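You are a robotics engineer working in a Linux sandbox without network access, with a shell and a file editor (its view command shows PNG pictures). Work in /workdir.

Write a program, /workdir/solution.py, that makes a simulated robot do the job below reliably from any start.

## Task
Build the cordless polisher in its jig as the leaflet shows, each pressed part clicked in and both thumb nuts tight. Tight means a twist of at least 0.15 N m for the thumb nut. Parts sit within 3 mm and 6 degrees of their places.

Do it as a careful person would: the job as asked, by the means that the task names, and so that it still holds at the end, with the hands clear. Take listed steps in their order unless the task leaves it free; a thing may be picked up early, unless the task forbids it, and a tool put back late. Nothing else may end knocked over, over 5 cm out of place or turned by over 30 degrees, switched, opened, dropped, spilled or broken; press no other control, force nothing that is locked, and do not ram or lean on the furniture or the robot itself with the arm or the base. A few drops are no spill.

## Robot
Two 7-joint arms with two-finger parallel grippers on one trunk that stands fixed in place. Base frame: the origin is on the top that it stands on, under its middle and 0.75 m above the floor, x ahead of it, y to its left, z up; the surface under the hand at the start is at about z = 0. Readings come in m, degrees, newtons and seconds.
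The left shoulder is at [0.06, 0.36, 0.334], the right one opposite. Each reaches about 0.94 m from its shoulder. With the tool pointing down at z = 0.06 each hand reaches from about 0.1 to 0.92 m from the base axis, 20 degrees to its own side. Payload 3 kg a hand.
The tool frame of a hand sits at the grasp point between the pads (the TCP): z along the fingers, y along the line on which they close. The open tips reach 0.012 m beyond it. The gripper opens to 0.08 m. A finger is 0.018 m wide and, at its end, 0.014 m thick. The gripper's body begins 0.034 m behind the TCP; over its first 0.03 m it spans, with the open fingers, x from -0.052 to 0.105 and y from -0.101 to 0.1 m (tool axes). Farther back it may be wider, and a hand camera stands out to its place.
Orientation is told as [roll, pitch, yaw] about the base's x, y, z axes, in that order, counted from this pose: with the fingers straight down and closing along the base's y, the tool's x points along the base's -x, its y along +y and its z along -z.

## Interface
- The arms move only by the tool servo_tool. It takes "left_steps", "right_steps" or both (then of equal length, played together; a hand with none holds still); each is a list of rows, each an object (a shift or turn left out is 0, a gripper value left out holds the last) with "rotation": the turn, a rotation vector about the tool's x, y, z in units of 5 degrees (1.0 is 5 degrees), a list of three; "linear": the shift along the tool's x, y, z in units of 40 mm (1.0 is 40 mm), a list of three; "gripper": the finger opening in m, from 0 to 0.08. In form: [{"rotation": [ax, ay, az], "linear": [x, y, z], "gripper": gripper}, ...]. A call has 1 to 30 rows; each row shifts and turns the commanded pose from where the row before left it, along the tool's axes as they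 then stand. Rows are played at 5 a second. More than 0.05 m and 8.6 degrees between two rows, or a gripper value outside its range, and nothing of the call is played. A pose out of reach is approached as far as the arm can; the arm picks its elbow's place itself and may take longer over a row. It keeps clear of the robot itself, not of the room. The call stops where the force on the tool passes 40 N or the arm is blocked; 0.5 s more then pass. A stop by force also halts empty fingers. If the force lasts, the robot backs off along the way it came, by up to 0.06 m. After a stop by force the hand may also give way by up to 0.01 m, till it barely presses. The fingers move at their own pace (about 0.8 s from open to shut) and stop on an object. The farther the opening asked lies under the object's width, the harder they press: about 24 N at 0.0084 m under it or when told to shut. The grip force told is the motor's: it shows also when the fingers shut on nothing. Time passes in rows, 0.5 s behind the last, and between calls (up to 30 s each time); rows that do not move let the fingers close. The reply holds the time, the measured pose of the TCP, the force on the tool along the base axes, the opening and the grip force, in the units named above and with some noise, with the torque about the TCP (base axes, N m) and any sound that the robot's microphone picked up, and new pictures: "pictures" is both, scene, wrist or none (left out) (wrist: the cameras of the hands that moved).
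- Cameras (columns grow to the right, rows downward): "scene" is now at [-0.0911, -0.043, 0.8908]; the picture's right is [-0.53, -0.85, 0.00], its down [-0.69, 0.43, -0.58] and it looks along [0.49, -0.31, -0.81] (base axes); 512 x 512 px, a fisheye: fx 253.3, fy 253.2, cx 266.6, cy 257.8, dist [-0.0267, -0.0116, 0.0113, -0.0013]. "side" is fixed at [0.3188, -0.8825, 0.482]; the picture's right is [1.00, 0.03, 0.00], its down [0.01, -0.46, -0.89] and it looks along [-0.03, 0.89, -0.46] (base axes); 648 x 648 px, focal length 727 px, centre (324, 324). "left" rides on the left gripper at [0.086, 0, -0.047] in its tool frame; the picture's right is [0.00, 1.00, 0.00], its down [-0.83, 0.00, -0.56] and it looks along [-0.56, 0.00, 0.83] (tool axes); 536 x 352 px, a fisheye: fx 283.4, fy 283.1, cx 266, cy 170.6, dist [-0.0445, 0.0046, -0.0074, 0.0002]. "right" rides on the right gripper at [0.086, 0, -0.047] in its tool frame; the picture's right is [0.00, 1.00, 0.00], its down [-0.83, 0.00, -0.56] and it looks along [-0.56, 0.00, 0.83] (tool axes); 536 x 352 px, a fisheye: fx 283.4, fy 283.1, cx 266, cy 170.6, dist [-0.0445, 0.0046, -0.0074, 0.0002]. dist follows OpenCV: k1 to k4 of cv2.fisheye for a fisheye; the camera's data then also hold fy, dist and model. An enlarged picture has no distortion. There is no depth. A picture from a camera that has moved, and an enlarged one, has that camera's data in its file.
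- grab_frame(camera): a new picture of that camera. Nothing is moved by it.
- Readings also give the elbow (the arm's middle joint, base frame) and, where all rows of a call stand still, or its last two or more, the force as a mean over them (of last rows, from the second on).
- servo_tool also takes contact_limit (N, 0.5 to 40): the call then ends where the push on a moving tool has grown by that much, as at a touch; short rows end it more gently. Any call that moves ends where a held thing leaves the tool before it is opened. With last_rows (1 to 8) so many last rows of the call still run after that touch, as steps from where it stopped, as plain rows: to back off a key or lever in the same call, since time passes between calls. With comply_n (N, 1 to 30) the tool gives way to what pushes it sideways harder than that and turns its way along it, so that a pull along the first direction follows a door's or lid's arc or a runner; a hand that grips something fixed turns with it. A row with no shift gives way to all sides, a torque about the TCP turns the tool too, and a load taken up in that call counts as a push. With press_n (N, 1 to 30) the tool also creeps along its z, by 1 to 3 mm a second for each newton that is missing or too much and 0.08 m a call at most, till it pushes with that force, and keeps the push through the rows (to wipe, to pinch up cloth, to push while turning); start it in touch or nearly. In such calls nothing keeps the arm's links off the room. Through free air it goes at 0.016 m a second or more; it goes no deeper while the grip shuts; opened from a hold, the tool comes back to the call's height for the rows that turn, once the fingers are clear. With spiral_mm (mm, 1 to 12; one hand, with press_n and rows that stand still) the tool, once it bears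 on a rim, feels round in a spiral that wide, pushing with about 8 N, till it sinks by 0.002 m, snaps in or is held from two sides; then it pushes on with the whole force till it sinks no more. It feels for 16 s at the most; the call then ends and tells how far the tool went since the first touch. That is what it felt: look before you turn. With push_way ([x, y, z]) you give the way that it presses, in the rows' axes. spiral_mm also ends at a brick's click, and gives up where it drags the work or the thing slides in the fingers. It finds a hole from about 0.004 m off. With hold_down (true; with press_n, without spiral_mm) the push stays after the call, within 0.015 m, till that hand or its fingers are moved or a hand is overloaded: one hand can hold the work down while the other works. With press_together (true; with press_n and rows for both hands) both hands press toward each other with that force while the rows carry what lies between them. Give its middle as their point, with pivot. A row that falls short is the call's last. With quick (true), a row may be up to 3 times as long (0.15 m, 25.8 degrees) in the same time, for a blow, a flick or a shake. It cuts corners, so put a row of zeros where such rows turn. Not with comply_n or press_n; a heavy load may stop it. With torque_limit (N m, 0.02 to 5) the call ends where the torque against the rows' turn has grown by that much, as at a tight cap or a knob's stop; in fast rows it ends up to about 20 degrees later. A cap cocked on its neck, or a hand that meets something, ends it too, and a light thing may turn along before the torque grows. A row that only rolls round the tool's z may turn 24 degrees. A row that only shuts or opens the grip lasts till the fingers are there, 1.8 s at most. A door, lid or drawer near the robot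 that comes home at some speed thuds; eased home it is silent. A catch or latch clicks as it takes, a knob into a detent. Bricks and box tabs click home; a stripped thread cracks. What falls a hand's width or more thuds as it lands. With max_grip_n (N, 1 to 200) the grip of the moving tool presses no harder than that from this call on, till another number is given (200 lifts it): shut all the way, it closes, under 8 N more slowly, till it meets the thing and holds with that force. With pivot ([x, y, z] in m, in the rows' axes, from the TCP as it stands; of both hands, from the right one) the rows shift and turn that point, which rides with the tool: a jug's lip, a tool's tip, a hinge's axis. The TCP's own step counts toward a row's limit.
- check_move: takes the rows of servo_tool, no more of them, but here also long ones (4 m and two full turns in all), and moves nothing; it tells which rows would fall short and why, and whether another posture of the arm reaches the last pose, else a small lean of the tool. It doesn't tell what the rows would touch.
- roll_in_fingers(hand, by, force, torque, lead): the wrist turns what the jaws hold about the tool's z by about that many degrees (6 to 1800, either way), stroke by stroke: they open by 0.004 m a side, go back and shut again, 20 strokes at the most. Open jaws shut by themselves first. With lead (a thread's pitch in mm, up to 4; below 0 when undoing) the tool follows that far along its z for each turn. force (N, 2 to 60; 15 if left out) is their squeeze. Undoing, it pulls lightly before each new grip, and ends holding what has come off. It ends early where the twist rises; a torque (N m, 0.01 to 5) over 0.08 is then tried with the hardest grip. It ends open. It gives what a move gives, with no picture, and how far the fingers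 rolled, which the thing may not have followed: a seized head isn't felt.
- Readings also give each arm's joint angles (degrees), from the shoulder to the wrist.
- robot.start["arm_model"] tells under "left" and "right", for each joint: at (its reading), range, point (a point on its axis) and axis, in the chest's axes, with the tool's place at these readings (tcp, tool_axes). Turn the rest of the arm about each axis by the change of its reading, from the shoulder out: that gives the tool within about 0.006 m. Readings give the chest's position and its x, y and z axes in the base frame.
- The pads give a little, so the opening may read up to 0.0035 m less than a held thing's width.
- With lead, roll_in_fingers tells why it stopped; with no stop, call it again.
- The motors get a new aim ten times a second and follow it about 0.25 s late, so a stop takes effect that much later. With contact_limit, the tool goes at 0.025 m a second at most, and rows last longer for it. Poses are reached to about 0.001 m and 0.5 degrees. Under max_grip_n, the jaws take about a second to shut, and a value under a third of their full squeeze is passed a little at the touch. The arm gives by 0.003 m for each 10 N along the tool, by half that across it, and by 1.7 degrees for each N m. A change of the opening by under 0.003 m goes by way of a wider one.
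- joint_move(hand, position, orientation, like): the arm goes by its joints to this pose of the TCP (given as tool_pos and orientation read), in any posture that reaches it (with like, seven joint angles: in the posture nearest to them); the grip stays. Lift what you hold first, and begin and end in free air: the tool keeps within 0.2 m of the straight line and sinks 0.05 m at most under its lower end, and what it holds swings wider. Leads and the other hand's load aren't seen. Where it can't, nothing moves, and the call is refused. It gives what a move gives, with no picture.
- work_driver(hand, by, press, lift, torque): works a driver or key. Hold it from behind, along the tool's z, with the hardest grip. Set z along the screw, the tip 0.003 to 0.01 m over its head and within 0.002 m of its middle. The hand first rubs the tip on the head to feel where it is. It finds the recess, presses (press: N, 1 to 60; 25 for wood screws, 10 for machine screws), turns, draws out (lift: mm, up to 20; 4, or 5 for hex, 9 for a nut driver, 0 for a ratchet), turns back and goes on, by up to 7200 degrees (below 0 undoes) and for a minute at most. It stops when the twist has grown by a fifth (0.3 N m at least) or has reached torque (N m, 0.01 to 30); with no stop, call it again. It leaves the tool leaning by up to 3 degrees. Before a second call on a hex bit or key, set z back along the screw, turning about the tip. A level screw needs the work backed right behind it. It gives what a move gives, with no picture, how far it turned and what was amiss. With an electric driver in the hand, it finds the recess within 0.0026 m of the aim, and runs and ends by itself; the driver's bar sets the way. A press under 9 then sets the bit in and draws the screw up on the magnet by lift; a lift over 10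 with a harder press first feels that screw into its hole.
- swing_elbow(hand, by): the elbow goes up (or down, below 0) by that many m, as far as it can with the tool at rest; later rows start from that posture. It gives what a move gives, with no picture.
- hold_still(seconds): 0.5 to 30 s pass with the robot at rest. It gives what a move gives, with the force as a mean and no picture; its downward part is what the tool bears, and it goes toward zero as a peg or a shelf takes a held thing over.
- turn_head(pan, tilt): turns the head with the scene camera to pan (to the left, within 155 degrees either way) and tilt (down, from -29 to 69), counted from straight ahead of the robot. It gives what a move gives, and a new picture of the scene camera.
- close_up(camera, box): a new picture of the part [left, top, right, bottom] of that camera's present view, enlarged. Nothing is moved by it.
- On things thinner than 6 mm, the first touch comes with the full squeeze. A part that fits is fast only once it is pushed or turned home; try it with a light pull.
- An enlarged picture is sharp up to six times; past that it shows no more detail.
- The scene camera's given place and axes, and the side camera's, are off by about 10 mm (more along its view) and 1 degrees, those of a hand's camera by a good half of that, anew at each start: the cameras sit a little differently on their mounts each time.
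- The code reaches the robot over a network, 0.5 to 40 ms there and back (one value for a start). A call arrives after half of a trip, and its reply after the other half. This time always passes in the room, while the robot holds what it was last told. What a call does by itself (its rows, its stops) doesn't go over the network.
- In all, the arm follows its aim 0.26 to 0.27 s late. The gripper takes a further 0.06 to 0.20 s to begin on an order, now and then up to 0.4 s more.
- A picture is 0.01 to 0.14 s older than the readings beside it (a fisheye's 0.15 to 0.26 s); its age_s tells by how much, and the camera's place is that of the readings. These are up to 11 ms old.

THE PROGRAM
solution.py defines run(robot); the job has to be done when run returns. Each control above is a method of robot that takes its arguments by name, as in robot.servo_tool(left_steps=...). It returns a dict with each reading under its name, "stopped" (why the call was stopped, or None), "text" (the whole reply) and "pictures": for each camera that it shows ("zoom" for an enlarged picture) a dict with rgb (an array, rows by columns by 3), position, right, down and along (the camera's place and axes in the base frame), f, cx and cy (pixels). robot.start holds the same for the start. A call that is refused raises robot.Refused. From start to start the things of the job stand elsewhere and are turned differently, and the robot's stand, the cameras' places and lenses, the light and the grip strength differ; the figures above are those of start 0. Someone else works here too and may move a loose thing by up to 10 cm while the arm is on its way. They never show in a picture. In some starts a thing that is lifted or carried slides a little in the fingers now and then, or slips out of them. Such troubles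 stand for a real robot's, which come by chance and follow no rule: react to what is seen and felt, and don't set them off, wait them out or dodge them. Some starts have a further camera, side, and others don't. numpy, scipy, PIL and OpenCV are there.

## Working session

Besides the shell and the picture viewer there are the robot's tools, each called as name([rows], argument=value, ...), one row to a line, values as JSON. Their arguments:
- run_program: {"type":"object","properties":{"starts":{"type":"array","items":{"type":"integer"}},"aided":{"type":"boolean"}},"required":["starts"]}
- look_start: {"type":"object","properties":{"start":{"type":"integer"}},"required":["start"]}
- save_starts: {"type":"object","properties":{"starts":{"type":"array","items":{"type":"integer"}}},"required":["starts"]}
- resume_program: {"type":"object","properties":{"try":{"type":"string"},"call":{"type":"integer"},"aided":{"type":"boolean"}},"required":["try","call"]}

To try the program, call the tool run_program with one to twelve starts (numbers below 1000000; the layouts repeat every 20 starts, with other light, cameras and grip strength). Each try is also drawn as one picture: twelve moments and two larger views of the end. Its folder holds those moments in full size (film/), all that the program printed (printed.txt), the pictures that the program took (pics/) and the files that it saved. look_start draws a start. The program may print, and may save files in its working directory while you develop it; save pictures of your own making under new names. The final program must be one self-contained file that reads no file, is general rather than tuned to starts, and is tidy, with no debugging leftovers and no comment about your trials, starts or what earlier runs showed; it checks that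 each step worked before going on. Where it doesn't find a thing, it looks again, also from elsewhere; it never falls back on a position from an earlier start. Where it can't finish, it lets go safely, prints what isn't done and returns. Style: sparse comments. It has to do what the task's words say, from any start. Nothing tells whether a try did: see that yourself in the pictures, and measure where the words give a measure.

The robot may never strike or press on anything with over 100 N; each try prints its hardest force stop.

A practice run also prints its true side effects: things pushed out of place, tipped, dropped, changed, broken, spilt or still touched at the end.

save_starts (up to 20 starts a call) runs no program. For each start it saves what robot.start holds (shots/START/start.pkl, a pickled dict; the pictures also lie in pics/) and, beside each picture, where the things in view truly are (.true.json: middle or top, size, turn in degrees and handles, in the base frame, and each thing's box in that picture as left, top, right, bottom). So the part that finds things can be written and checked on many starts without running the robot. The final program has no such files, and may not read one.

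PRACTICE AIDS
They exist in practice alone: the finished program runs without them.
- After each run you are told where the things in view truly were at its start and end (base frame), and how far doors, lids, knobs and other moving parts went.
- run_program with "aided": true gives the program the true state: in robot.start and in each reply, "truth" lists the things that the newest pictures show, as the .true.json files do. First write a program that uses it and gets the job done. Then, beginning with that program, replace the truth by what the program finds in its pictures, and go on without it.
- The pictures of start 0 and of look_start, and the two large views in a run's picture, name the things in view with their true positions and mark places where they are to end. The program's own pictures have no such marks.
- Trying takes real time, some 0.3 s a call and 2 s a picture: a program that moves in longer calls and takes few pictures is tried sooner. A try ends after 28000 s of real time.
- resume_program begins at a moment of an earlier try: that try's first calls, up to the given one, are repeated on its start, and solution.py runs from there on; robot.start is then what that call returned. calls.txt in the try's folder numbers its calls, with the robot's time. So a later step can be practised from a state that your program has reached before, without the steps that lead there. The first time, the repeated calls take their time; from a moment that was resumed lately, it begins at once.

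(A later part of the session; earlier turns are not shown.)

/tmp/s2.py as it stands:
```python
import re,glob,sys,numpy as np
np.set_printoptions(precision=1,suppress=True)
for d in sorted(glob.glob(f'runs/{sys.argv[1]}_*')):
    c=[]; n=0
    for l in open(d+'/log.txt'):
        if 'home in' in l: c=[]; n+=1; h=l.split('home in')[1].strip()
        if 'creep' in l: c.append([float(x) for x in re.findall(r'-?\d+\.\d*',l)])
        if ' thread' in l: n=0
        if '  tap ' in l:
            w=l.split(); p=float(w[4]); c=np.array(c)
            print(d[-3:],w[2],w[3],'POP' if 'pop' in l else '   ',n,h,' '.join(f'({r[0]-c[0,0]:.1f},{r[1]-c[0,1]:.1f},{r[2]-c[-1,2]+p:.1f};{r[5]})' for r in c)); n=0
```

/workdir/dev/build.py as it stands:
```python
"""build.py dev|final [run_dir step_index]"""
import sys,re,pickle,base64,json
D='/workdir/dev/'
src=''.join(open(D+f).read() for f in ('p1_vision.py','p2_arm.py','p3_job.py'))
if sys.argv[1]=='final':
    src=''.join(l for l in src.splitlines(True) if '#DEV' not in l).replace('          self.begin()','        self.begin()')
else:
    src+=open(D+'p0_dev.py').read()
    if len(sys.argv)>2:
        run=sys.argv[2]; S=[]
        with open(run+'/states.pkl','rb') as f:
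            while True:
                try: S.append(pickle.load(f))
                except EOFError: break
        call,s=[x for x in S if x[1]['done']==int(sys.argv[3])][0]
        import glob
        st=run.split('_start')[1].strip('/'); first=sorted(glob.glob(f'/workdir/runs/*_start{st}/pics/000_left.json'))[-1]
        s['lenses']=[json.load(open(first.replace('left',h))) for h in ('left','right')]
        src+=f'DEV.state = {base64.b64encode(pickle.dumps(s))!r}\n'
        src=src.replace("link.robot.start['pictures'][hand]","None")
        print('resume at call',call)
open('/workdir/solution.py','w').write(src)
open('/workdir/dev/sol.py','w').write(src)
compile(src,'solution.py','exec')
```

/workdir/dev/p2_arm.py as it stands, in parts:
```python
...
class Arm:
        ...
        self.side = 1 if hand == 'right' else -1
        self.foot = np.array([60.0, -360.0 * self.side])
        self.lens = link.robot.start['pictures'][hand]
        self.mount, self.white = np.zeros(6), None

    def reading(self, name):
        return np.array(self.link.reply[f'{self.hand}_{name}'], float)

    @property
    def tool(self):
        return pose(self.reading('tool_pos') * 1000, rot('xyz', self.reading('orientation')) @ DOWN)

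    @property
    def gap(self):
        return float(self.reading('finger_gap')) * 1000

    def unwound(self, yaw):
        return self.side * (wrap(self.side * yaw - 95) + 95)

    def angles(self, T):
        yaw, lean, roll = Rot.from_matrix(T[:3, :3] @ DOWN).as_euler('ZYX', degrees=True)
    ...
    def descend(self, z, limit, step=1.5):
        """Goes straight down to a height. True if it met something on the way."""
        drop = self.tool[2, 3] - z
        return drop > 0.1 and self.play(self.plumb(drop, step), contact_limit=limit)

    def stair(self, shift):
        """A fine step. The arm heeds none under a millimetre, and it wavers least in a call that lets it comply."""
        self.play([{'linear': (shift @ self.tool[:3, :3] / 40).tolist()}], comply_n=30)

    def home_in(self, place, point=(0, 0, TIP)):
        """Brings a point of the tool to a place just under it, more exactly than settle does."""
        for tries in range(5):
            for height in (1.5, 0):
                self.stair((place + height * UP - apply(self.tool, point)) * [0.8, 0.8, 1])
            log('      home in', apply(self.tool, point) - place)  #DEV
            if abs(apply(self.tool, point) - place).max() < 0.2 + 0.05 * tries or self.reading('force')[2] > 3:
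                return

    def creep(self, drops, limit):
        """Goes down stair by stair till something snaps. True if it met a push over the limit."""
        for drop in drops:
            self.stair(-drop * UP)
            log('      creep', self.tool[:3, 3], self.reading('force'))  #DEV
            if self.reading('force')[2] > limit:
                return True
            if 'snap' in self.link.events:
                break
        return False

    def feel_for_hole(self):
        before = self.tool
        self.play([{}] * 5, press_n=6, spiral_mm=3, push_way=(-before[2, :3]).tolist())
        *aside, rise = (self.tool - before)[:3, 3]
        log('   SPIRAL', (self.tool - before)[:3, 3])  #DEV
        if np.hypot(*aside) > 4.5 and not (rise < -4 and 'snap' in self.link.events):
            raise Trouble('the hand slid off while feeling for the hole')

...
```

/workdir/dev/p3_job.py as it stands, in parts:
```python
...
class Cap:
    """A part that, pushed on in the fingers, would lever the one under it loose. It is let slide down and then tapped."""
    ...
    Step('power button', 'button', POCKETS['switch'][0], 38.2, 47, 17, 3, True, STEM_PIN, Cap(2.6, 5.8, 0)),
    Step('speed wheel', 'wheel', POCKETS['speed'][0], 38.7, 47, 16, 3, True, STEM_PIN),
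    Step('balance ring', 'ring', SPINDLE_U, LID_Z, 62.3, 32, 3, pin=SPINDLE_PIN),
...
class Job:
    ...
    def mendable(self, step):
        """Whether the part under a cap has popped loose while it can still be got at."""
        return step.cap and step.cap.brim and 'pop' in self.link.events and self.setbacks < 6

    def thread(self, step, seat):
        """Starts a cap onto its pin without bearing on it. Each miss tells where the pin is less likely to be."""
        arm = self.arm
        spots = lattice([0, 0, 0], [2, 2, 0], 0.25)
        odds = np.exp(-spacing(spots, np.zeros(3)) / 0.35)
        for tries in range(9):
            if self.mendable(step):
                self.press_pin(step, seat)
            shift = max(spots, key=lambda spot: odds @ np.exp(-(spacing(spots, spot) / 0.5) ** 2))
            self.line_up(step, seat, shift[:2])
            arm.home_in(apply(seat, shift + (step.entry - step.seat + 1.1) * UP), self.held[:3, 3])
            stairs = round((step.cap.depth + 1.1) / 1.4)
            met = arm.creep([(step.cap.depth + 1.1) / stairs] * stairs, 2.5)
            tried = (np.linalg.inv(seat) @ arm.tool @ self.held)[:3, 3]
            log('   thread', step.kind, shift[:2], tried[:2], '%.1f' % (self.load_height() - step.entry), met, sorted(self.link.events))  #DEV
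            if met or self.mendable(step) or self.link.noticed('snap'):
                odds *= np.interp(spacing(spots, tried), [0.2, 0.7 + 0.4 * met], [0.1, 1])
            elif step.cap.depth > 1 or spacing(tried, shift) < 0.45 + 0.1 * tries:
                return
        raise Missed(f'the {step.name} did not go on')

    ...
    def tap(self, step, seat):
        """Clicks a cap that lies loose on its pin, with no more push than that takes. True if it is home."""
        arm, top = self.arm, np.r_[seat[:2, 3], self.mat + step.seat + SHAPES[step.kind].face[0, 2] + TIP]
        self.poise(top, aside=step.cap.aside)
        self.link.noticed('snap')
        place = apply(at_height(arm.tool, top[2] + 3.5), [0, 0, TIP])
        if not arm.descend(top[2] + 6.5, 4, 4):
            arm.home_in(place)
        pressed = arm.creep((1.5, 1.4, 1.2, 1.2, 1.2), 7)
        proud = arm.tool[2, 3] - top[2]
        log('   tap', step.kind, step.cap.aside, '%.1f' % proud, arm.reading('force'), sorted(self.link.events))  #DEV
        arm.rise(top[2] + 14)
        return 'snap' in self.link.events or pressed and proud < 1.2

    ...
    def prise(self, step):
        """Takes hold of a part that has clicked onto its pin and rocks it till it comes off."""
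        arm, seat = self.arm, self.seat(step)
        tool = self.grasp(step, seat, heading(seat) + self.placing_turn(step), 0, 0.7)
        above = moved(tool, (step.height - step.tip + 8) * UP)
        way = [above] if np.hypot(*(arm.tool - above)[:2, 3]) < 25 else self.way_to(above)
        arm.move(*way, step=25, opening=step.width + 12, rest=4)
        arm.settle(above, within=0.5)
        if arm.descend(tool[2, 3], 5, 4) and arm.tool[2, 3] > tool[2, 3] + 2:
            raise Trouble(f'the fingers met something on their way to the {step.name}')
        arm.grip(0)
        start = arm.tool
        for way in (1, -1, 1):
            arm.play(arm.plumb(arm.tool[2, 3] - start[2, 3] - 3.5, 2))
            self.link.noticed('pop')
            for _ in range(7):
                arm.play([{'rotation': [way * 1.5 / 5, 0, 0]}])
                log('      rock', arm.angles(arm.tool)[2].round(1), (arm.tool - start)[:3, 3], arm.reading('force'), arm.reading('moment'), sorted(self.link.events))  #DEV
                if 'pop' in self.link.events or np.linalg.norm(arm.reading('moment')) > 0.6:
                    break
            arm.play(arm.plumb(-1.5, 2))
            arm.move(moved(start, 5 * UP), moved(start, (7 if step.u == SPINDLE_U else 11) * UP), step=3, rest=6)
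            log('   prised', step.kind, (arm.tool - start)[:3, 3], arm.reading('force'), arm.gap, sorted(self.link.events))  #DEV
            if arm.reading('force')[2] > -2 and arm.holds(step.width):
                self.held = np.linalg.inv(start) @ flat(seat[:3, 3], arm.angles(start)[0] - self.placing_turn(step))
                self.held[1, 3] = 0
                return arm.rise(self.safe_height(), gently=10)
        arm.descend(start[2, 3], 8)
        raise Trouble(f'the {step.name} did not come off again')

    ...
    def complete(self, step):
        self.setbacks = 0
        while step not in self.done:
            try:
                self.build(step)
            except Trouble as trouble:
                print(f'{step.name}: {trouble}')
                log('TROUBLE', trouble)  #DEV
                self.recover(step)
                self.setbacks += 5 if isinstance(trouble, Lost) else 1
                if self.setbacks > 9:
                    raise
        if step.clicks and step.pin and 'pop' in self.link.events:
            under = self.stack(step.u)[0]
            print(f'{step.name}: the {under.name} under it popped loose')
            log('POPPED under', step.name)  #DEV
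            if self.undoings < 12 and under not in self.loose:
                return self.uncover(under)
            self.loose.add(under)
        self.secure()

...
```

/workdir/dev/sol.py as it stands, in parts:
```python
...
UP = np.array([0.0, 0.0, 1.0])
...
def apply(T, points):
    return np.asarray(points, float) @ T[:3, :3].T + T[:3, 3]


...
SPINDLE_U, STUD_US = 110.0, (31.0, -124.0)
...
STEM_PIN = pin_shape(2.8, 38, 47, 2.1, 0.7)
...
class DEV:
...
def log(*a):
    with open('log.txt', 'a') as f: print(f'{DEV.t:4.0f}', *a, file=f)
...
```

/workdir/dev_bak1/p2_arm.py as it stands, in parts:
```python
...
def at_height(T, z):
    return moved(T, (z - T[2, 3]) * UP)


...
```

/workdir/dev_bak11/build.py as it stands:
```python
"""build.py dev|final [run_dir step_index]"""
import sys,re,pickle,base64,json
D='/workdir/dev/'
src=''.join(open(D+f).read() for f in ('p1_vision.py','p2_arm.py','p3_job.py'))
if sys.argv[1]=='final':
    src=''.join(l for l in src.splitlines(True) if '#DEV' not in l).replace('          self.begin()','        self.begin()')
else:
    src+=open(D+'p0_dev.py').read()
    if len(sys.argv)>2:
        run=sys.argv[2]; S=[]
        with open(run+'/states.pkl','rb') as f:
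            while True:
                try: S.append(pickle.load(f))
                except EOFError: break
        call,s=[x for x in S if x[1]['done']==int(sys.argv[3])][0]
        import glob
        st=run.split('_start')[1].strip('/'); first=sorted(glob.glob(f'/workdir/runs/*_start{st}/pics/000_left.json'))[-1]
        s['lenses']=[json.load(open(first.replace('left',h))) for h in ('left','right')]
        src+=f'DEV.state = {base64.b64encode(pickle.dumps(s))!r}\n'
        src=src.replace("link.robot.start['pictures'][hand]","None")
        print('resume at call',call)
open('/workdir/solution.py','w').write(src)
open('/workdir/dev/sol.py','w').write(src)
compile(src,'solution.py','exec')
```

```bash
cd /workdir/dev; cat > /tmp/e.py <<'E'
s = open('p2_arm.py').read()
a = s.index("    def home_in(self"); b = s.index("    def creep")
s = s[:a] + '''    def home_in(self, place, point):
        """Brings a point of the tool to a place just under it, more exactly than settle does."""
        for tries in range(7):
            off = place - apply(self.tool, point)
            log('      home in', off)  #DEV
            if abs(off).max() < 0.15 + 0.05 * tries or self.reading('force')[2] > 3:
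                return
            self.stair(off * (0.6 if tries else 1) + 1.5 * UP)
            self.stair(-1.5 * UP)

''' + s[b:]
s = s.replace("Goes down stair by stair till something snaps.", "Goes down (up below 0) stair by stair till something snaps.")
open('p2_arm.py', 'w').write(s)
s = open('p3_job.py').read()
def r(a, b):
    global s
    assert s.count(a) == 1, a
    s = s.replace(a, b)
r("38.7, 47, 16, 3, True, STEM_PIN)", "38.7, 47, 16, 3, True, STEM_PIN, Cap(2.6, 5.6, 0))")
r(s[s.index("        place = apply(at_height(arm.tool, top[2] + 3.5)"):s.index("        proud = arm.tool[2, 3] - top[2]\n        log('   tap'")],
'''        if not arm.descend(top[2] + 5, 4, 4):
            for height in (3.5, 2):
                arm.stair((top[2] + height - arm.tool[2, 3]) * UP)
        pressed = 'snap' in self.link.events or arm.creep([-1.3, 1.5] * 22, 7)
''')
r("(7 if step.u == SPINDLE_U else 11) * UP", "7 * UP")
r("if step.clicks and step.pin and 'pop' in self.link.events:", "if step.cap and 'pop' in self.link.events:")
r("if self.undoings < 12 and under not in self.loose:", "if step.u == SPINDLE_U and self.undoings < 8 and under not in self.loose:")
open('p3_job.py', 'w').write(s)
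E
python /tmp/e.py; cd ..; python dev/build.py dev
```

```text
(no output)
```

```bash
cd /workdir/dev; cat > /tmp/e.py <<'E'
def r(a, b):
    global s
    assert s.count(a) == 1, a
    s = s.replace(a, b)
s = open('p2_arm.py').read()
r(s[s.index("    def creep"):s.index("    def feel_for_hole")], '')
r('''comply_n=30)
''', '''comply_n=30)
        log('      creep', self.tool[:3, 3], self.reading('force'))  #DEV
''')
r("    def unwound(", '''    @property
    def push(self):
        return self.reading('force')[2]

    def unwound(''')
r("or self.reading('force')[2] > 3:", "or self.push > 3:")
open('p2_arm.py', 'w').write(s)
s = open('p3_job.py').read()
r('''            met = arm.creep([(step.cap.depth + 1.1) / stairs] * stairs, 2.5)
''', '''            for _ in range(stairs):
                if arm.push < 2.5:
                    arm.stair(-(step.cap.depth + 1.1) / stairs * UP)
            met = arm.push >= 2.5
''')
r('''        pressed = 'snap' in self.link.events or arm.creep([-1.3, 1.5] * 22, 7)
''', '''        for rise in [1.3, -1.5] * 22:
            if 'snap' in self.link.events or self.mendable(step) or arm.push > 7:
                break
            arm.stair(rise * UP)
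''')
r('''        proud = arm.tool[2, 3] - top[2]
        log('   tap',''', '''        proud, pressed = arm.tool[2, 3] - top[2], arm.push > 7
        log('   tap',''')
r("arm.reading('force')[2] > -2 and", "arm.push > -2 and")
r("with no more push than that takes.", "dipping a little deeper each time.")
open('p3_job.py', 'w').write(s)
E
python /tmp/e.py; cd ..; python dev/build.py dev; python -m pyflakes solution.py 2>/dev/null | head
```

```text
(no output)
```

run_program(starts=[81,82,83,84,85,87,88,89])

```text
start 81: the program ran to its end; ended at 1230 s after 1085 calls; force stops 0; side effects: none; picture: runs/054_start81/film.png
truly, at the start (base frame, m): ball bearing middle [0.307, 0.155, 0.012], turned -90.0 degrees; spindle bush middle [0.227, 0.215, 0.012], turned -90.0 degrees; motor middle [0.227, 0.285, 0.017], turned -90.0 degrees; battery pack middle [0.302, 0.355, 0.016], turned -90.0 degrees; top shell middle [0.316, -0.327, 0.018], turned -90.0 degrees; balance ring middle [0.227, 0.355, 0.012], turned -90.0 degrees; geared spindle middle [0.232, 0.155, 0.035], turned -90.0 degrees; speed control middle [0.307, 0.215, 0.028], turned -90.0 degrees; switch middle [0.307, 0.27, 0.028], turned -90.0 degrees; thumb nut middle [0.227, -0.21, 0.012], turned -90.0 degrees; thumb nut middle [0.227, -0.265, 0.012], turned -90.0 degrees; speed wheel middle [0.209, 0.06, 0.012], turned -90.0 degrees; power button middle [0.209, -0.12, 0.012], turned -90.0 degrees; backing plate middle [0.23, -0.345, 0.02], turned -90.0 degrees; polishing pad middle [0.23, -0.43, 0.017], turned -90.0 degrees; red helmet right vent slider middle [0.643, 0.419, 0.207], slid to -0.0 (shut 0.0, open 0.009)
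truly, at the end (base frame, m): ball bearing middle [0.273, 0.08, 0.016], turned 46.0 degrees; spindle bush middle [0.273, 0.08, 0.032], turned -155.0 degrees; motor middle [0.273, 0.038, 0.021], turned -90.0 degrees; battery pack middle [0.271, -0.108, 0.02], turned -90.0 degrees; top shell middle [0.272, -0.031, 0.031], turned -90.0 degrees; balance ring middle [0.273, 0.08, 0.049], turned 165.0 degrees; geared spindle middle [0.273, 0.08, 0.039], turned -124.0 degrees; speed control middle [0.272, -0.03, 0.032], turned -90.0 degrees; switch middle [0.272, -0.057, 0.032], turned -91.0 degrees; thumb nut middle [0.271, -0.154, 0.049], turned 49.0 degrees; thumb nut middle [0.272, 0.001, 0.049], turned 71.0 degrees; speed wheel middle [0.272, -0.03, 0.05], turned 16.0 degrees; power button middle [0.272, -0.057, 0.051], turned -9.0 degrees; backing plate middle [0.273, 0.08, 0.07], turned -27.0 degrees; polishing pad middle [0.273, 0.08, 0.089], turned -31.0 degrees; polisher housing middle [0.272, -0.03, 0.03], turned -90.0 degrees
truly, parts that move: red helmet right vent slider slides from 0 (shut) to 9 (open) mm: -0 at the start, -0 to -0 on the way, -0 at the end; white helmet right vent slider slides from 0 (shut) to 9 (open) mm: -0 at the start, -0 to -0 on the way, -0 at the end
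first thumb nut: the fingers did not close on the first thumb nut
backing plate: the part under the backing plate has come loose
backing plate: the backing plate is not in its place

start 82: the program ran to its end; ended at 874 s after 707 calls; force stops 0; side effects: none; picture: runs/054_start82/film.png
truly, at the start (base frame, m): ball bearing middle [0.307, 0.155, 0.012], turned -90.0 degrees; spindle bush middle [0.227, 0.215, 0.012], turned -90.0 degrees; motor middle [0.227, 0.285, 0.017], turned -90.0 degrees; battery pack middle [0.302, 0.355, 0.016], turned -90.0 degrees; top shell middle [0.316, -0.327, 0.018], turned -90.0 degrees; balance ring middle [0.227, 0.355, 0.012], turned -90.0 degrees; geared spindle middle [0.232, 0.155, 0.035], turned -90.0 degrees; speed control middle [0.307, 0.215, 0.028], turned -90.0 degrees; switch middle [0.307, 0.27, 0.028], turned -90.0 degrees; thumb nut middle [0.227, -0.21, 0.012], turned -90.0 degrees; thumb nut middle [0.227, -0.265, 0.012], turned -90.0 degrees; speed wheel middle [0.209, 0.06, 0.012], turned -90.0 degrees; power button middle [0.209, -0.12, 0.012], turned -90.0 degrees; backing plate middle [0.23, -0.345, 0.02], turned -90.0 degrees; polishing pad middle [0.23, -0.43, 0.017], turned -90.0 degrees; white helmet right vent slider middle [0.702, -0.182, 0.246], slid to -0.0 (shut 0.0, open 0.009)
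truly, at the end (base frame, m): ball bearing middle [0.273, 0.08, 0.016], turned 44.0 degrees; spindle bush middle [0.272, 0.08, 0.032], turned -154.0 degrees; motor middle [0.272, 0.038, 0.021], turned -90.0 degrees; battery pack middle [0.271, -0.107, 0.02], turned -91.0 degrees; top shell middle [0.272, -0.03, 0.031], turned -90.0 degrees; balance ring middle [0.273, 0.081, 0.049], turned -151.0 degrees; geared spindle middle [0.273, 0.08, 0.039], turned -150.0 degrees; speed control middle [0.272, -0.03, 0.032], turned -91.0 degrees; switch middle [0.272, -0.057, 0.032], turned -90.0 degrees; thumb nut middle [0.272, 0.001, 0.049], turned 38.0 degrees; thumb nut middle [0.271, -0.154, 0.049], turned 42.0 degrees; speed wheel middle [0.272, -0.03, 0.05], turned 13.0 degrees; power button middle [0.272, -0.057, 0.051], turned -13.0 degrees; backing plate middle [0.273, 0.08, 0.07], turned -46.0 degrees; polishing pad middle [0.273, 0.08, 0.089], turned -30.0 degrees; polisher housing middle [0.272, -0.03, 0.03], turned -90.0 degrees
truly, parts that move: white helmet right vent slider slides from 0 (shut) to 9 (open) mm: -0 at the start, -0 to -0 on the way, -0 at the end; red helmet visor turns from 0 (shut) to 75 (open) degrees: 39.6 at the start, 39.6 to 39.6 on the way, 39.6 at the end

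start 83: the program ran to its end; ended at 500 s after 337 calls; force stops 0; side effects: none; picture: runs/054_start83/film.png
truly, at the start (base frame, m): ball bearing middle [0.307, 0.155, 0.012], turned -90.0 degrees; spindle bush middle [0.227, 0.215, 0.012], turned -90.0 degrees; motor middle [0.227, 0.285, 0.017], turned -90.0 degrees; battery pack middle [0.302, 0.355, 0.016], turned -90.0 degrees; top shell middle [0.316, -0.327, 0.018], turned -90.0 degrees; balance ring middle [0.227, 0.355, 0.012], turned -90.0 degrees; geared spindle middle [0.232, 0.155, 0.035], turned -90.0 degrees; speed control middle [0.307, 0.215, 0.028], turned -90.0 degrees; switch middle [0.307, 0.27, 0.028], turned -90.0 degrees; thumb nut middle [0.227, -0.21, 0.012], turned -90.0 degrees; thumb nut middle [0.227, -0.265, 0.012], turned -90.0 degrees; speed wheel middle [0.209, 0.06, 0.012], turned -90.0 degrees; power button middle [0.209, -0.12, 0.012], turned -90.0 degrees; backing plate middle [0.23, -0.345, 0.02], turned -90.0 degrees; polishing pad middle [0.23, -0.43, 0.017], turned -90.0 degrees; white helmet right vent slider middle [0.702, -0.182, 0.246], slid to -0.0 (shut 0.0, open 0.009)
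truly, at the end (base frame, m): ball bearing middle [0.271, 0.079, 0.016], turned 24.0 degrees; spindle bush middle [0.271, 0.079, 0.032], turned -171.0 degrees; motor middle [0.272, 0.037, 0.021], turned -90.0 degrees; battery pack middle [0.302, 0.355, 0.016], turned -90.0 degrees; top shell middle [0.316, -0.327, 0.018], turned -90.0 degrees; balance ring middle [0.227, 0.355, 0.012], turned -90.0 degrees; geared spindle middle [0.272, 0.079, 0.039], turned -120.0 degrees; speed control middle [0.307, 0.215, 0.028], turned -90.0 degrees; switch middle [0.216, 0.24, 0.028], turned -113.0 degrees; thumb nut middle [0.227, -0.21, 0.012], turned -90.0 degrees; thumb nut middle [0.227, -0.265, 0.012], turned -90.0 degrees; speed wheel middle [0.209, 0.06, 0.012], turned -90.0 degrees; power button middle [0.209, -0.12, 0.012], turned -90.0 degrees; backing plate middle [0.23, -0.345, 0.02], turned -90.0 degrees; polishing pad middle [0.23, -0.43, 0.017], turned -90.0 degrees; polisher housing middle [0.272, -0.031, 0.03], turned -90.0 degrees
truly, parts that move: white helmet right vent slider slides from 0 (shut) to 9 (open) mm: -0 at the start, -0 to -0 on the way, -0 at the end; red helmet right vent slider slides from 0 (shut) to 9 (open) mm: -0 at the start, -0 to -0 on the way, -0 at the end
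switch: stopped in row 13 (right hand): the held thing left the tool; the commanded pose is now the measured one
switch: the switch has to be turned up
switch: no way was found to take the switch
switch: no way was found to take the switch
Stopped: no way was found to take the switch
Not done: switch, speed control, battery pack, top shell, first thumb nut, second thumb nut, power button, speed wheel, balance ring, backing plate, polishing pad

start 84: the program ran to its end; ended at 925 s after 712 calls; force stops 0; side effects: none; picture: runs/054_start84/film.png
truly, at the start (base frame, m): ball bearing middle [0.307, 0.155, 0.012], turned -90.0 degrees; spindle bush middle [0.227, 0.215, 0.012], turned -90.0 degrees; motor middle [0.227, 0.285, 0.017], turned -90.0 degrees; battery pack middle [0.302, 0.355, 0.016], turned -90.0 degrees; top shell middle [0.316, -0.327, 0.018], turned -90.0 degrees; balance ring middle [0.227, 0.355, 0.012], turned -90.0 degrees; geared spindle middle [0.232, 0.155, 0.035], turned -90.0 degrees; speed control middle [0.307, 0.215, 0.028], turned -90.0 degrees; switch middle [0.307, 0.27, 0.028], turned -90.0 degrees; thumb nut middle [0.227, -0.21, 0.012], turned -90.0 degrees; thumb nut middle [0.227, -0.265, 0.012], turned -90.0 degrees; speed wheel middle [0.209, 0.06, 0.012], turned -90.0 degrees; power button middle [0.209, -0.12, 0.012], turned -90.0 degrees; backing plate middle [0.23, -0.345, 0.02], turned -90.0 degrees; polishing pad middle [0.23, -0.43, 0.017], turned -90.0 degrees; white helmet right vent slider middle [0.702, -0.182, 0.246], slid to -0.0 (shut 0.0, open 0.009)
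truly, at the end (base frame, m): ball bearing middle [0.273, 0.08, 0.016], turned 50.0 degrees; spindle bush middle [0.273, 0.08, 0.032], turned -157.0 degrees; motor middle [0.273, 0.038, 0.021], turned -90.0 degrees; battery pack middle [0.271, -0.108, 0.02], turned -90.0 degrees; top shell middle [0.271, -0.03, 0.031], turned -90.0 degrees; balance ring middle [0.273, 0.08, 0.049], turned -135.0 degrees; geared spindle middle [0.273, 0.08, 0.039], turned -122.0 degrees; speed control middle [0.272, -0.03, 0.032], turned -91.0 degrees; switch middle [0.272, -0.057, 0.032], turned -91.0 degrees; thumb nut middle [0.272, 0.001, 0.049], turned 46.0 degrees; thumb nut middle [0.271, -0.154, 0.049], turned 38.0 degrees; speed wheel middle [0.272, -0.03, 0.05], turned 15.0 degrees; power button middle [0.272, -0.057, 0.051], turned -14.0 degrees; backing plate middle [0.273, 0.08, 0.07], turned 31.0 degrees; polishing pad middle [0.273, 0.08, 0.089], turned -31.0 degrees; polisher housing middle [0.272, -0.03, 0.03], turned -90.0 degrees
truly, parts that move: white helmet right vent slider slides from 0 (shut) to 9 (open) mm: -0 at the start, -0 to -0 on the way, -0 at the end; red helmet right vent slider slides from 0 (shut) to 9 (open) mm: -0 at the start, -0 to -0 on the way, -0 at the end

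start 85: the program ran to its end; ended at 912 s after 737 calls; force stops 0; side effects: none; picture: runs/054_start85/film.png
truly, at the start (base frame, m): ball bearing middle [0.307, 0.155, 0.012], turned -90.0 degrees; spindle bush middle [0.227, 0.215, 0.012], turned -90.0 degrees; motor middle [0.227, 0.285, 0.017], turned -90.0 degrees; battery pack middle [0.302, 0.355, 0.016], turned -90.0 degrees; top shell middle [0.316, -0.327, 0.018], turned -90.0 degrees; balance ring middle [0.227, 0.355, 0.012], turned -90.0 degrees; geared spindle middle [0.232, 0.155, 0.035], turned -90.0 degrees; speed control middle [0.307, 0.215, 0.028], turned -90.0 degrees; switch middle [0.307, 0.27, 0.028], turned -90.0 degrees; thumb nut middle [0.227, -0.21, 0.012], turned -90.0 degrees; thumb nut middle [0.227, -0.265, 0.012], turned -90.0 degrees; speed wheel middle [0.209, 0.06, 0.012], turned -90.0 degrees; power button middle [0.209, -0.12, 0.012], turned -90.0 degrees; backing plate middle [0.23, -0.345, 0.02], turned -90.0 degrees; polishing pad middle [0.23, -0.43, 0.017], turned -90.0 degrees; red helmet right vent slider middle [0.643, 0.419, 0.207], slid to -0.0 (shut 0.0, open 0.009)
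truly, at the end (base frame, m): ball bearing middle [0.272, 0.08, 0.016], turned 42.0 degrees; spindle bush middle [0.272, 0.08, 0.032], turned -156.0 degrees; motor middle [0.271, 0.038, 0.021], turned -90.0 degrees; battery pack middle [0.271, -0.108, 0.02], turned -90.0 degrees; top shell middle [0.272, -0.03, 0.031], turned -90.0 degrees; balance ring middle [0.272, 0.081, 0.049], turned -164.0 degrees; geared spindle middle [0.272, 0.08, 0.039], turned -121.0 degrees; speed control middle [0.272, -0.03, 0.032], turned -91.0 degrees; switch middle [0.272, -0.057, 0.032], turned -90.0 degrees; thumb nut middle [0.272, 0.001, 0.049], turned 44.0 degrees; thumb nut middle [0.271, -0.154, 0.049], turned 40.0 degrees; speed wheel middle [0.272, -0.03, 0.05], turned 16.0 degrees; power button middle [0.272, -0.057, 0.051], turned -16.0 degrees; backing plate middle [0.272, 0.08, 0.07], turned -44.0 degrees; polishing pad middle [0.272, 0.08, 0.089], turned -31.0 degrees; polisher housing middle [0.272, -0.03, 0.03], turned -90.0 degrees
truly, parts that move: red helmet right vent slider slides from 0 (shut) to 9 (open) mm: -0 at the start, -0 to -0 on the way, -0 at the end; white helmet right vent slider slides from 0 (shut) to 9 (open) mm: -0 at the start, -0 to -0 on the way, -0 at the end

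start 87: the program ran to its end; ended at 877 s after 726 calls; force stops 0; side effects: none; picture: runs/054_start87/film.png
truly, at the start (base frame, m): ball bearing middle [0.307, 0.155, 0.012], turned -90.0 degrees; spindle bush middle [0.227, 0.215, 0.012], turned -90.0 degrees; motor middle [0.227, 0.285, 0.017], turned -90.0 degrees; battery pack middle [0.302, 0.355, 0.016], turned -90.0 degrees; top shell middle [0.316, -0.327, 0.018], turned -90.0 degrees; balance ring middle [0.227, 0.355, 0.012], turned -90.0 degrees; geared spindle middle [0.232, 0.155, 0.035], turned -90.0 degrees; speed control middle [0.307, 0.215, 0.028], turned -90.0 degrees; switch middle [0.307, 0.27, 0.028], turned -90.0 degrees; thumb nut middle [0.227, -0.21, 0.012], turned -90.0 degrees; thumb nut middle [0.227, -0.265, 0.012], turned -90.0 degrees; speed wheel middle [0.209, 0.06, 0.012], turned -90.0 degrees; power button middle [0.209, -0.12, 0.012], turned -90.0 degrees; backing plate middle [0.23, -0.345, 0.02], turned -90.0 degrees; polishing pad middle [0.23, -0.43, 0.017], turned -90.0 degrees; white helmet right vent slider middle [0.702, -0.182, 0.246], slid to -0.0 (shut 0.0, open 0.009)
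truly, at the end (base frame, m): ball bearing middle [0.273, 0.081, 0.016], turned 49.0 degrees; spindle bush middle [0.272, 0.081, 0.032], turned -156.0 degrees; motor middle [0.272, 0.038, 0.021], turned -90.0 degrees; battery pack middle [0.272, -0.107, 0.02], turned -90.0 degrees; top shell middle [0.273, -0.03, 0.031], turned -90.0 degrees; balance ring middle [0.273, 0.081, 0.049], turned -157.0 degrees; geared spindle middle [0.273, 0.081, 0.039], turned -120.0 degrees; speed control middle [0.272, -0.029, 0.032], turned -90.0 degrees; switch middle [0.272, -0.056, 0.032], turned -90.0 degrees; thumb nut middle [0.272, 0.002, 0.049], turned 51.0 degrees; thumb nut middle [0.272, -0.153, 0.049], turned 40.0 degrees; speed wheel middle [0.272, -0.029, 0.05], turned 16.0 degrees; power button middle [0.272, -0.056, 0.051], turned -6.0 degrees; backing plate middle [0.273, 0.081, 0.07], turned -46.0 degrees; polishing pad middle [0.273, 0.081, 0.089], turned -32.0 degrees; polisher housing middle [0.272, -0.029, 0.03], turned -90.0 degrees
truly, parts that move: white helmet right vent slider slides from 0 (shut) to 9 (open) mm: -0 at the start, -0 to -0 on the way, -0 at the end; red helmet right vent slider slides from 0 (shut) to 9 (open) mm: -0 at the start, -0 to -0 on the way, -0 at the end

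start 88: the program ran to its end; ended at 411 s after 309 calls; force stops 0; side effects: none; picture: runs/054_start88/film.png
truly, at the start (base frame, m): ball bearing middle [0.307, 0.155, 0.012], turned -90.0 degrees; spindle bush middle [0.227, 0.215, 0.012], turned -90.0 degrees; motor middle [0.227, 0.285, 0.017], turned -90.0 degrees; battery pack middle [0.302, 0.355, 0.016], turned -90.0 degrees; top shell middle [0.316, -0.327, 0.018], turned -90.0 degrees; balance ring middle [0.227, 0.355, 0.012], turned -90.0 degrees; geared spindle middle [0.232, 0.155, 0.035], turned -90.0 degrees; speed control middle [0.307, 0.215, 0.028], turned -90.0 degrees; switch middle [0.307, 0.27, 0.028], turned -90.0 degrees; thumb nut middle [0.227, -0.21, 0.012], turned -90.0 degrees; thumb nut middle [0.227, -0.265, 0.012], turned -90.0 degrees; speed wheel middle [0.209, 0.06, 0.012], turned -90.0 degrees; power button middle [0.209, -0.12, 0.012], turned -90.0 degrees; backing plate middle [0.23, -0.345, 0.02], turned -90.0 degrees; polishing pad middle [0.23, -0.43, 0.017], turned -90.0 degrees; white helmet right vent slider middle [0.702, -0.182, 0.246], slid to -0.0 (shut 0.0, open 0.009)
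truly, at the end (base frame, m): ball bearing middle [0.272, 0.079, 0.016], turned 51.0 degrees; spindle bush middle [0.272, 0.08, 0.032], turned -150.0 degrees; motor middle [0.272, 0.037, 0.021], turned -90.0 degrees; battery pack middle [0.273, -0.109, 0.02], turned -90.0 degrees; top shell middle [0.294, -0.348, 0.018], turned -90.0 degrees; balance ring middle [0.227, 0.355, 0.012], turned -90.0 degrees; geared spindle middle [0.272, 0.079, 0.039], turned -119.0 degrees; speed control middle [0.272, -0.031, 0.032], turned -90.0 degrees; switch middle [0.272, -0.058, 0.032], turned -90.0 degrees; thumb nut middle [0.227, -0.21, 0.012], turned -90.0 degrees; thumb nut middle [0.227, -0.265, 0.012], turned -90.0 degrees; speed wheel middle [0.209, 0.06, 0.012], turned -90.0 degrees; power button middle [0.209, -0.12, 0.012], turned -90.0 degrees; backing plate middle [0.23, -0.345, 0.02], turned -90.0 degrees; polishing pad middle [0.23, -0.43, 0.017], turned -90.0 degrees; polisher housing middle [0.272, -0.031, 0.03], turned -90.0 degrees
truly, parts that move: white helmet right vent slider slides from 0 (shut) to 9 (open) mm: -0 at the start, -0 to -0 on the way, -0 at the end; red helmet right vent slider slides from 0 (shut) to 9 (open) mm: -0 at the start, -0 to -0 on the way, -0 at the end
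top shell: the fingers met something on their way to the top shell
top shell: no way was found to take the top shell
top shell: no way was found to take the top shell
Stopped: no way was found to take the top shell
Not done: top shell, first thumb nut, second thumb nut, power button, speed wheel, balance ring, backing plate, polishing pad

start 89: the program ran to its end; ended at 920 s after 731 calls; force stops 0; side effects: none; picture: runs/054_start89/film.png
truly, at the start (base frame, m): ball bearing middle [0.307, 0.155, 0.012], turned -90.0 degrees; spindle bush middle [0.227, 0.215, 0.012], turned -90.0 degrees; motor middle [0.227, 0.285, 0.017], turned -90.0 degrees; battery pack middle [0.302, 0.355, 0.016], turned -90.0 degrees; top shell middle [0.316, -0.327, 0.018], turned -90.0 degrees; balance ring middle [0.227, 0.355, 0.012], turned -90.0 degrees; geared spindle middle [0.232, 0.155, 0.035], turned -90.0 degrees; speed control middle [0.307, 0.215, 0.028], turned -90.0 degrees; switch middle [0.307, 0.27, 0.028], turned -90.0 degrees; thumb nut middle [0.227, -0.21, 0.012], turned -90.0 degrees; thumb nut middle [0.227, -0.265, 0.012], turned -90.0 degrees; speed wheel middle [0.209, 0.06, 0.012], turned -90.0 degrees; power button middle [0.209, -0.12, 0.012], turned -90.0 degrees; backing plate middle [0.23, -0.345, 0.02], turned -90.0 degrees; polishing pad middle [0.23, -0.43, 0.017], turned -90.0 degrees; white helmet right vent slider middle [0.702, -0.182, 0.246], slid to -0.0 (shut 0.0, open 0.009)
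truly, at the end (base frame, m): ball bearing middle [0.273, 0.079, 0.016], turned 43.0 degrees; spindle bush middle [0.272, 0.08, 0.032], turned -155.0 degrees; motor middle [0.272, 0.037, 0.021], turned -90.0 degrees; battery pack middle [0.271, -0.109, 0.02], turned -90.0 degrees; top shell middle [0.272, -0.031, 0.031], turned -90.0 degrees; balance ring middle [0.273, 0.079, 0.049], turned -164.0 degrees; geared spindle middle [0.273, 0.08, 0.039], turned -121.0 degrees; speed control middle [0.272, -0.03, 0.032], turned -90.0 degrees; switch middle [0.272, -0.057, 0.032], turned -90.0 degrees; thumb nut middle [0.272, 0.001, 0.049], turned 48.0 degrees; thumb nut middle [0.271, -0.154, 0.049], turned 43.0 degrees; speed wheel middle [0.272, -0.03, 0.05], turned 15.0 degrees; power button middle [0.272, -0.057, 0.051], turned -15.0 degrees; backing plate middle [0.273, 0.08, 0.07], turned -43.0 degrees; polishing pad middle [0.273, 0.08, 0.089], turned -30.0 degrees; polisher housing middle [0.272, -0.03, 0.03], turned -90.0 degrees
truly, parts that move: white helmet right vent slider slides from 0 (shut) to 9 (open) mm: -0 at the start, -0 to -0 on the way, -0 at the end; red helmet right vent slider slides from 0 (shut) to 9 (open) mm: -0 at the start, -0 to -0 on the way, -0 at the end
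balance ring: the fingers did not close on the balance ring
```

```bash
cd /workdir; python /tmp/s2.py 054 | awk '{printf "%s %s %s %s ", $1,$2,$3,$4; for(i=NF-4;i<=NF;i+=2) printf "%s ", $i; print ""}' | sort -k2,3; grep -h "heard.*pop" runs/054*/log.txt | wc -l; grep "thread" runs/054*/log.txt | cut -c15-110; echo; sed -n '/== switch/,$p' runs/054_start83/log.txt | grep -v "settle\|File\|\^" | cut -c1-170 | head -50; echo; sed -n '/== top shell/,$p' runs/054_start88/log.txt | grep -v "settle\|File\|\^" | cut -c1-400 | head -40
```

```text
t81 button 0 0 (-0.4,-1.0,1.7;1.1) (-0.1,-1.0,1.9;-0.4) (-0.6,-1.1,0.6;0.7) 
t82 button 0 0 (0.0,-1.5,1.5;1.7) (0.0,-1.5,1.5;1.2) (0.1,-1.4,0.7;-0.1) 
t84 button 0 0 (0.1,0.4,1.5;1.9) (0.0,0.5,1.5;1.8) (0.0,0.3,0.7;0.1) 
t85 button 0 0 (1.1,-2.3,1.7;0.4) (1.2,-2.2,1.9;0.4) (1.3,-2.2,0.6;0.3) 
t87 button 0 0 (1.4,0.7,1.5;1.5) (1.4,0.8,1.6;1.9) (1.4,0.8,0.4;0.1) 
t89 button 0 0 (0.3,1.5,1.7;1.7) (0.5,1.4,1.4;1.8) (0.4,1.6,0.7;0.6) 
t81 pad 15 0 (-0.2,16.0,1.9;0.9) (-0.1,15.8,1.8;1.3) (0.0,15.7,1.3;-0.5) 
t82 pad 15 0 (0.9,13.4,1.8;0.6) (0.9,13.6,1.9;0.3) (0.9,13.5,0.7;0.2) 
t84 pad 15 0 (-0.8,15.1,1.9;0.0) (-0.9,14.9,1.9;0.4) (-0.7,14.8,1.6;-0.1) 
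t85 pad 15 0 (-0.7,14.0,2.0;0.2) (-0.5,14.1,1.9;0.2) (-0.8,13.9,1.2;0.5) 
t87 pad 15 0 (0.5,15.5,1.4;1.7) (0.5,15.6,1.8;0.7) (0.4,15.5,1.1;-0.8) 
t89 pad 15 0 (-1.1,16.2,1.7;-0.5) (-0.6,16.1,1.7;1.3) (-0.7,15.9,1.4;-0.4) 
t81 plate 15 0 (0.0,16.1,1.8;2.0) (0.1,16.4,1.8;0.9) (-0.2,16.6,1.1;0.7) 
t82 plate 15 0 (0.6,13.3,1.6;1.2) (0.8,13.3,1.9;1.4) (0.9,13.5,1.3;0.1) 
t84 plate 15 0 (0.9,15.5,2.1;0.5) (0.9,15.2,1.9;1.2) (1.0,15.3,1.3;-0.6) 
t85 plate 15 0 (0.4,16.0,1.9;0.0) (0.4,16.1,1.7;0.1) (0.1,15.8,0.6;-0.7) 
t87 plate 15 0 (0.0,16.2,1.7;0.9) (-0.2,16.3,1.5;1.1) (0.0,15.8,1.0;0.5) 
t89 plate 15 0 (-0.7,15.4,1.6;0.1) (-0.8,15.3,1.6;1.6) (-0.4,15.1,1.2;-0.4) 
t81 wheel 0 0 (0.2,0.0,1.2;1.9) (0.1,-0.1,1.1;1.0) (0.3,0.2,1.0;2.5) 
t82 wheel 0 0 (-0.4,0.6,1.2;1.1) (-0.7,0.5,1.0;1.1) (-0.6,0.4,0.2;0.3) 
t84 wheel 0 0 (-1.1,-1.7,1.2;1.8) (-1.2,-1.7,1.2;1.5) (-1.0,-1.7,0.2;1.1) 
t85 wheel 0 0 (0.0,3.1,0.8;1.8) (-0.3,2.9,0.9;1.7) (-0.3,3.2,0.1;0.0) 
t87 wheel 0 0 (0.9,0.5,0.9;1.9) (0.8,0.5,1.0;1.6) (0.8,0.6,0.1;0.8) 
t89 wheel 0 0 (-1.0,-0.3,1.2;1.2) (-1.0,-0.5,0.9;1.5) (-1.0,-0.2,0.3;-1.2) 
26
81/log.txt: 708    thread button [0. 0.] [ 0.21 -0.36] -2.1 False ['pop']
81/log.txt: 725    thread button [0.   0.25] [ 0.03 -0.24] -2.0 False ['pop']
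81/log.txt: 741    thread button [-0.25  0.25] [-0.17  0.39] -2.5 False ['pop']
81/log.txt: 758    thread button [0.5  0.25] [0.83 0.29] -2.1 False []
81/log.txt: 804    thread wheel [0. 0.] [-0.43 -0.05] -2.5 False []
81/log.txt: 919    thread plate [0. 0.] [-0.21  0.37] -1.8 False ['pop']
81/log.txt: 936    thread plate [ 0.   -0.25] [-0.51  0.15] -1.9 False ['pop']
81/log.txt: 948    thread plate [ 0.25 -0.25] [-0.19 -0.91] -0.4 True []
81/log.txt: 962    thread plate [0.25 0.  ] [-0.01 -0.66] -0.2 True ['pop', 'snap']
81/log.txt:1052    thread plate [0. 0.] [-0.39 -0.43] -1.5 False ['pop']
81/log.txt:1070    thread plate [0. 0.] [0.13 0.51] -1.7 False ['pop']
81/log.txt:1088    thread plate [0. 0.] [-0.03  0.37] -2.0 False ['pop']
81/log.txt:1099    thread plate [ 0.25 -0.25] [ 0.37 -0.53] -2.1 False []
81/log.txt:1150    thread plate [0. 0.] [-0.94 -0.13] -0.9 True []
81/log.txt:1158    thread plate [0. 0.] [-0.24  0.17] -1.7 False []
81/log.txt:1208    thread pad [0. 0.] [0.62 0.21] -0.1 False []
81/log.txt:1216    thread pad [0. 0.] [ 0.12 -0.04] -0.3 False []
82/log.txt: 648    thread button [0. 0.] [0.04 0.03] -2.3 False []
82/log.txt: 696    thread wheel [0. 0.] [ 0.29 -0.09] -2.6 False []
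82/log.txt: 807    thread plate [0. 0.] [0.01 0.25] -2.0 False []
82/log.txt: 856    thread pad [0. 0.] [ 0.01 -0.38] 0.3 False []
84/log.txt: 676    thread button [0. 0.] [0.1  0.03] -2.3 False []
84/log.txt: 733    thread wheel [0. 0.] [ 0.16 -0.48] -2.5 False []
84/log.txt: 854    thread plate [0. 0.] [0.19 0.16] -2.2 False []
84/log.txt: 909    thread pad [0. 0.] [-0.26 -0.02] 0.1 False []
85/log.txt: 669    thread button [0. 0.] [0.27 0.05] -2.4 False []
85/log.txt: 720    thread wheel [0. 0.] [-0.09  0.26] -2.4 False []
85/log.txt: 839    thread plate [0. 0.] [-0.28 -0.23] -1.8 False []
85/log.txt: 892    thread pad [0. 0.] [ 0.13 -0.1 ] -0.0 False []
87/log.txt: 629    thread button [0. 0.] [ 0.18 -0.03] -3.0 False []
87/log.txt: 678    thread wheel [0. 0.] [0.19 0.15] -2.6 False []
87/log.txt: 799    thread plate [0. 0.] [-0.31  0.35] -2.2 False []
87/log.txt: 856    thread pad [0. 0.] [-0.02 -0.05] 0.2 False []
89/log.txt: 646    thread button [0. 0.] [-0.9   0.32] -2.7 False ['pop']
89/log.txt: 668    thread button [0. 0.] [-0.1  -0.25] -2.5 False []
89/log.txt: 712    thread wheel [0. 0.] [0.3  0.02] -1.9 False []
89/log.txt: 857    thread plate [0. 0.] [ 0.2  -0.08] -2.3 False []
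89/log.txt: 901    thread pad [0. 0.] [-0.02 -0.03] -0.4 False []

 241 == switch call 174
 243    housing 0.77 [271.44 -30.72   5.9 ] 89.99
 243    plan [89.5  0. ] [306.87 270.01  29.1 ] False 38.0 tried 0 room 12.0
 246    SHORT [ 2.23 -3.11 -3.4 ] [ 57.6  38.4  12.2  97.6 -11.2  45.2 -14.4] ['t: 246.4']
 246    inspect [(0.99, '[306.7  270.06   5.9 ] 90.13', '')] [0.99 0.3 ]
 252    grip [-0.6  -0.36  0.8 ] gap 23.1 41.1
 252    carry [14, 14, 14, 14, 14, 14, 14, 20, 20, 20, 23, 65, 71, 71, 71, 53, 56, 56, 56, 41, 24, 24, 24] x [306. 251. 272.] 0.69
 257    STOP servo_tool stopped in row 13 (right hand): the held thing left the tool; the commanded pose is now the measured one
 257 TROUBLE stopped in row 13 (right hand): the held thing left the tool; the commanded pose is now the measured one
 268      tumbled search
 268    hunt [251. 125.] 55 0.43 [267.42 109.42  -2.06] 88.17 tilt 0.0 
 294      tumbled search
 294    hunt [267. 109.] 20 0.27 [263.14 111.97   9.13] 99.22 tilt 51.7 
 319      tumbled search
 319      cand 0.47 [308.51 -64.35  11.6 ] -179.45 tilt 81.2  
 319      cand 0.46 [306.64  13.61   8.17] -0.03 tilt 86.2 doubt 
 319      cand 0.48 [310.08 -67.07  16.86] 179.26 tilt 88.9  
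 319    hunt [306. -26.] 20 0.47 [308.51 -64.35  11.6 ] -179.45 tilt 81.2 
 344      tumbled search
 344    hunt [305. -55.] 20 0.42 [307.93 -95.89  16.98] 179.52 tilt 99.8 
 366      tumbled search
 366      cand 0.5 [ 303.91 -112.1    17.4 ] -0.97 tilt 87.6  
 366      cand 0.48 [306.77 -95.56  25.8 ] 179.91 tilt 180.0 doubt 
 366      cand 0.48 [306.78 -95.01  25.8 ] -0.17 tilt 180.0 doubt 
 366      cand 0.48 [ 304.01 -107.43   17.6 ] 179.18 tilt 87.9  
 366    hunt [307. -75.] 20 0.5 [ 303.91 -112.1    17.4 ] -0.97 tilt 87.6 
 392      cand 0.54 [252.4  219.92   3.93] 88.65 tilt 10.7  
 396      tumbled search
 396      cand 0.93 [251.87 211.43  13.83] 46.18 tilt 89.9  
 396    hunt [253. 220.] 20 0.93 [251.87 211.43  13.83] 46.18 tilt 89.9 
 402    housing 0.85 [271.47 -30.34   5.9 ] 90.01
 402    plan [265. -30.] [251.88 221.38  30.42] True 39.3 tried 0 room 2.8
 415    grip [ 0.22  0.12 -0.02] gap 23.2 40.9
 415 TROUBLE the switch has to be turned up
 415    righting [209.33 228.87  22.65] [245.77  45.  ] left 16 drop 0 refused 0
 415    carry [24, 24, 24, 14, 14, 14, 14, 13, 12, 11, 9, 7, 7, 10, 10, 10] x [252. 251. 209.] 0.91
 423    set down [ 1.07 -0.47 -0.45] [-0.6  0.5  0.1]
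 440      cand 0.83 [215.61 239.18   6.41] 66.95 tilt 0.0  
 440      cand 0.83 [215.61 239.18   6.41] 66.96 tilt 0.0  
 443      tumbled search
 443      cand 0.87 [215.71 239.22   6.24] 66.51 tilt 0.1  
 443    hunt [216. 240.] 55 0.87 [215.71 239.22   6.24] 66.51 tilt 0.1 
 451    housing 0.86 [271.46 -30.43   5.9 ] 90.01
 462 TROUBLE no way was found to take the switch
 477      cand 0.84 [215.58 239.14   6.28] 66.84 tilt 0.0  
 477      cand 0.84 [215.58 239.14   6.28] 66.84 tilt 0.0  
 480      tumbled search
 480      cand 0.81 [215.78 239.28   6.26] -113.52 tilt 0.2  
 480    hunt [216. 239.] 55 0.84 [215.58 239.14   6.28] 66.84 tilt 0.0 
 488    housing 0.86 [271.47 -30.75   5.9 ] 90.01

 334 == top shell call 257
 334    seen {'bearing': [], 'spindle': [], 'bush': [], 'motor': [], 'switch': [], 'speed': [], 'battery': [], 'lid': [(1.0, [316, -327])], 'nut': [(1.0, [227, -210]), (0.99, [227, -264])], 'button': [(0.91, [209, -120])], 'wheel': [(0.94, [209, 60])], 'ring': [(0.96, [227, 355])], 'plate': [(0.89, [230, -345])], 'pad': [(0.98, [230, -429])]}
 347    pin 0.95 [ 0.51 -0.31] [272.38   0.03]
 350    pin 0.75 [ 0.7 -0.1] [ 272.78 -154.76]
 350    studs [272.46 -30.87   6.  ] 90.15 154.8
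 350    plan [-89.85   0.  ] [ 316.45 -326.78   27.2 ] False 70.0 tried 0 room 8.3
 352    inspect [(0.81, '[ 316.14 -327.34    6.  ] 90.19', '')] [0.81 0.81]
 355 TROUBLE the fingers met something on their way to the top shell
 363      cand 0.92 [ 294.07 -347.86    6.31] 90.14 tilt 0.0  
 363      cand 0.92 [ 294.07 -347.86    6.31] 90.14 tilt 0.0  
 363      cand 0.92 [ 294.07 -347.86    6.31] 90.14 tilt 0.0  
 363      cand 0.92 [ 294.07 -347.86    6.3 ] 90.14 tilt 0.0  
 363      cand 0.92 [ 294.07 -347.86    6.3 ] 90.14 tilt 0.0  
 363      cand 0.92 [ 294.07 -347.86    6.31] 90.14 tilt 0.0  
 363      cand 0.92 [ 294.07 -347.86    6.31] 90.14 tilt 0.0  
 363      cand 0.92 [ 294.07 -347.86    6.3 ] 90.14 tilt 0.0  
 363    hunt [ 316. -327.] 55 0.92 [ 294.07 -347.86    6.31] 90.14 tilt 0.0 
 367    pin 0.96 [-0.08  0.13] [272.3    0.26]
 369    pin 0.71 [-0.19 -0.1 ] [ 272.59 -154.97]
 369    studs [272.35 -30.85   6.  ] 90.11 155.2
 379 TROUBLE no way was found to take the top shell
 394      cand 0.92 [ 293.95 -347.93    6.34] 90.14 tilt 0.0  
 394      cand 0.92 [ 293.95 -347.93    6.34] 90.14 tilt 0.0  
 394      cand 0.92 [ 293.95 -347.93    6.34] 90.14 tilt 0.0  
 394      cand 0.92 [ 293.95 -347.93    6.34] 90.14 tilt 0.0  
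 394      cand 0.92 [ 293.95 -347.93    6.34] 90.14 tilt 0.0  
 394      cand 0.92 [ 293.95 -347.93    6.34] 90.14 tilt 0.0  
 394      cand 0.92 [ 293.95 -347.93    6.34] 90.14 tilt 0.0  
 394      cand 0.77 [ 293.94 -343.93    6.37] -89.86 tilt 0.0  
 394    hunt [ 294. -348.] 55 0.92 [ 293.95 -347.93    6.34] 90.14 tilt 0.0 
 398    pin 0.96 [ 0.1  -0.43] [272.4   -0.29]
 400    pin 0.74 [-0.06  0.16] [ 272.53 -154.7 ]
 400    studs [272.42 -30.99   6.  ] 90.05 154.4
 410 TROUBLE no way was found to take the top shell
 411 Traceback (most recent call last):
    job.run()
    self.complete(STEPS[len(self.done)])
    self.build(step)
    self.pick(step)
    T, tool, poor = self.approach(step)
```

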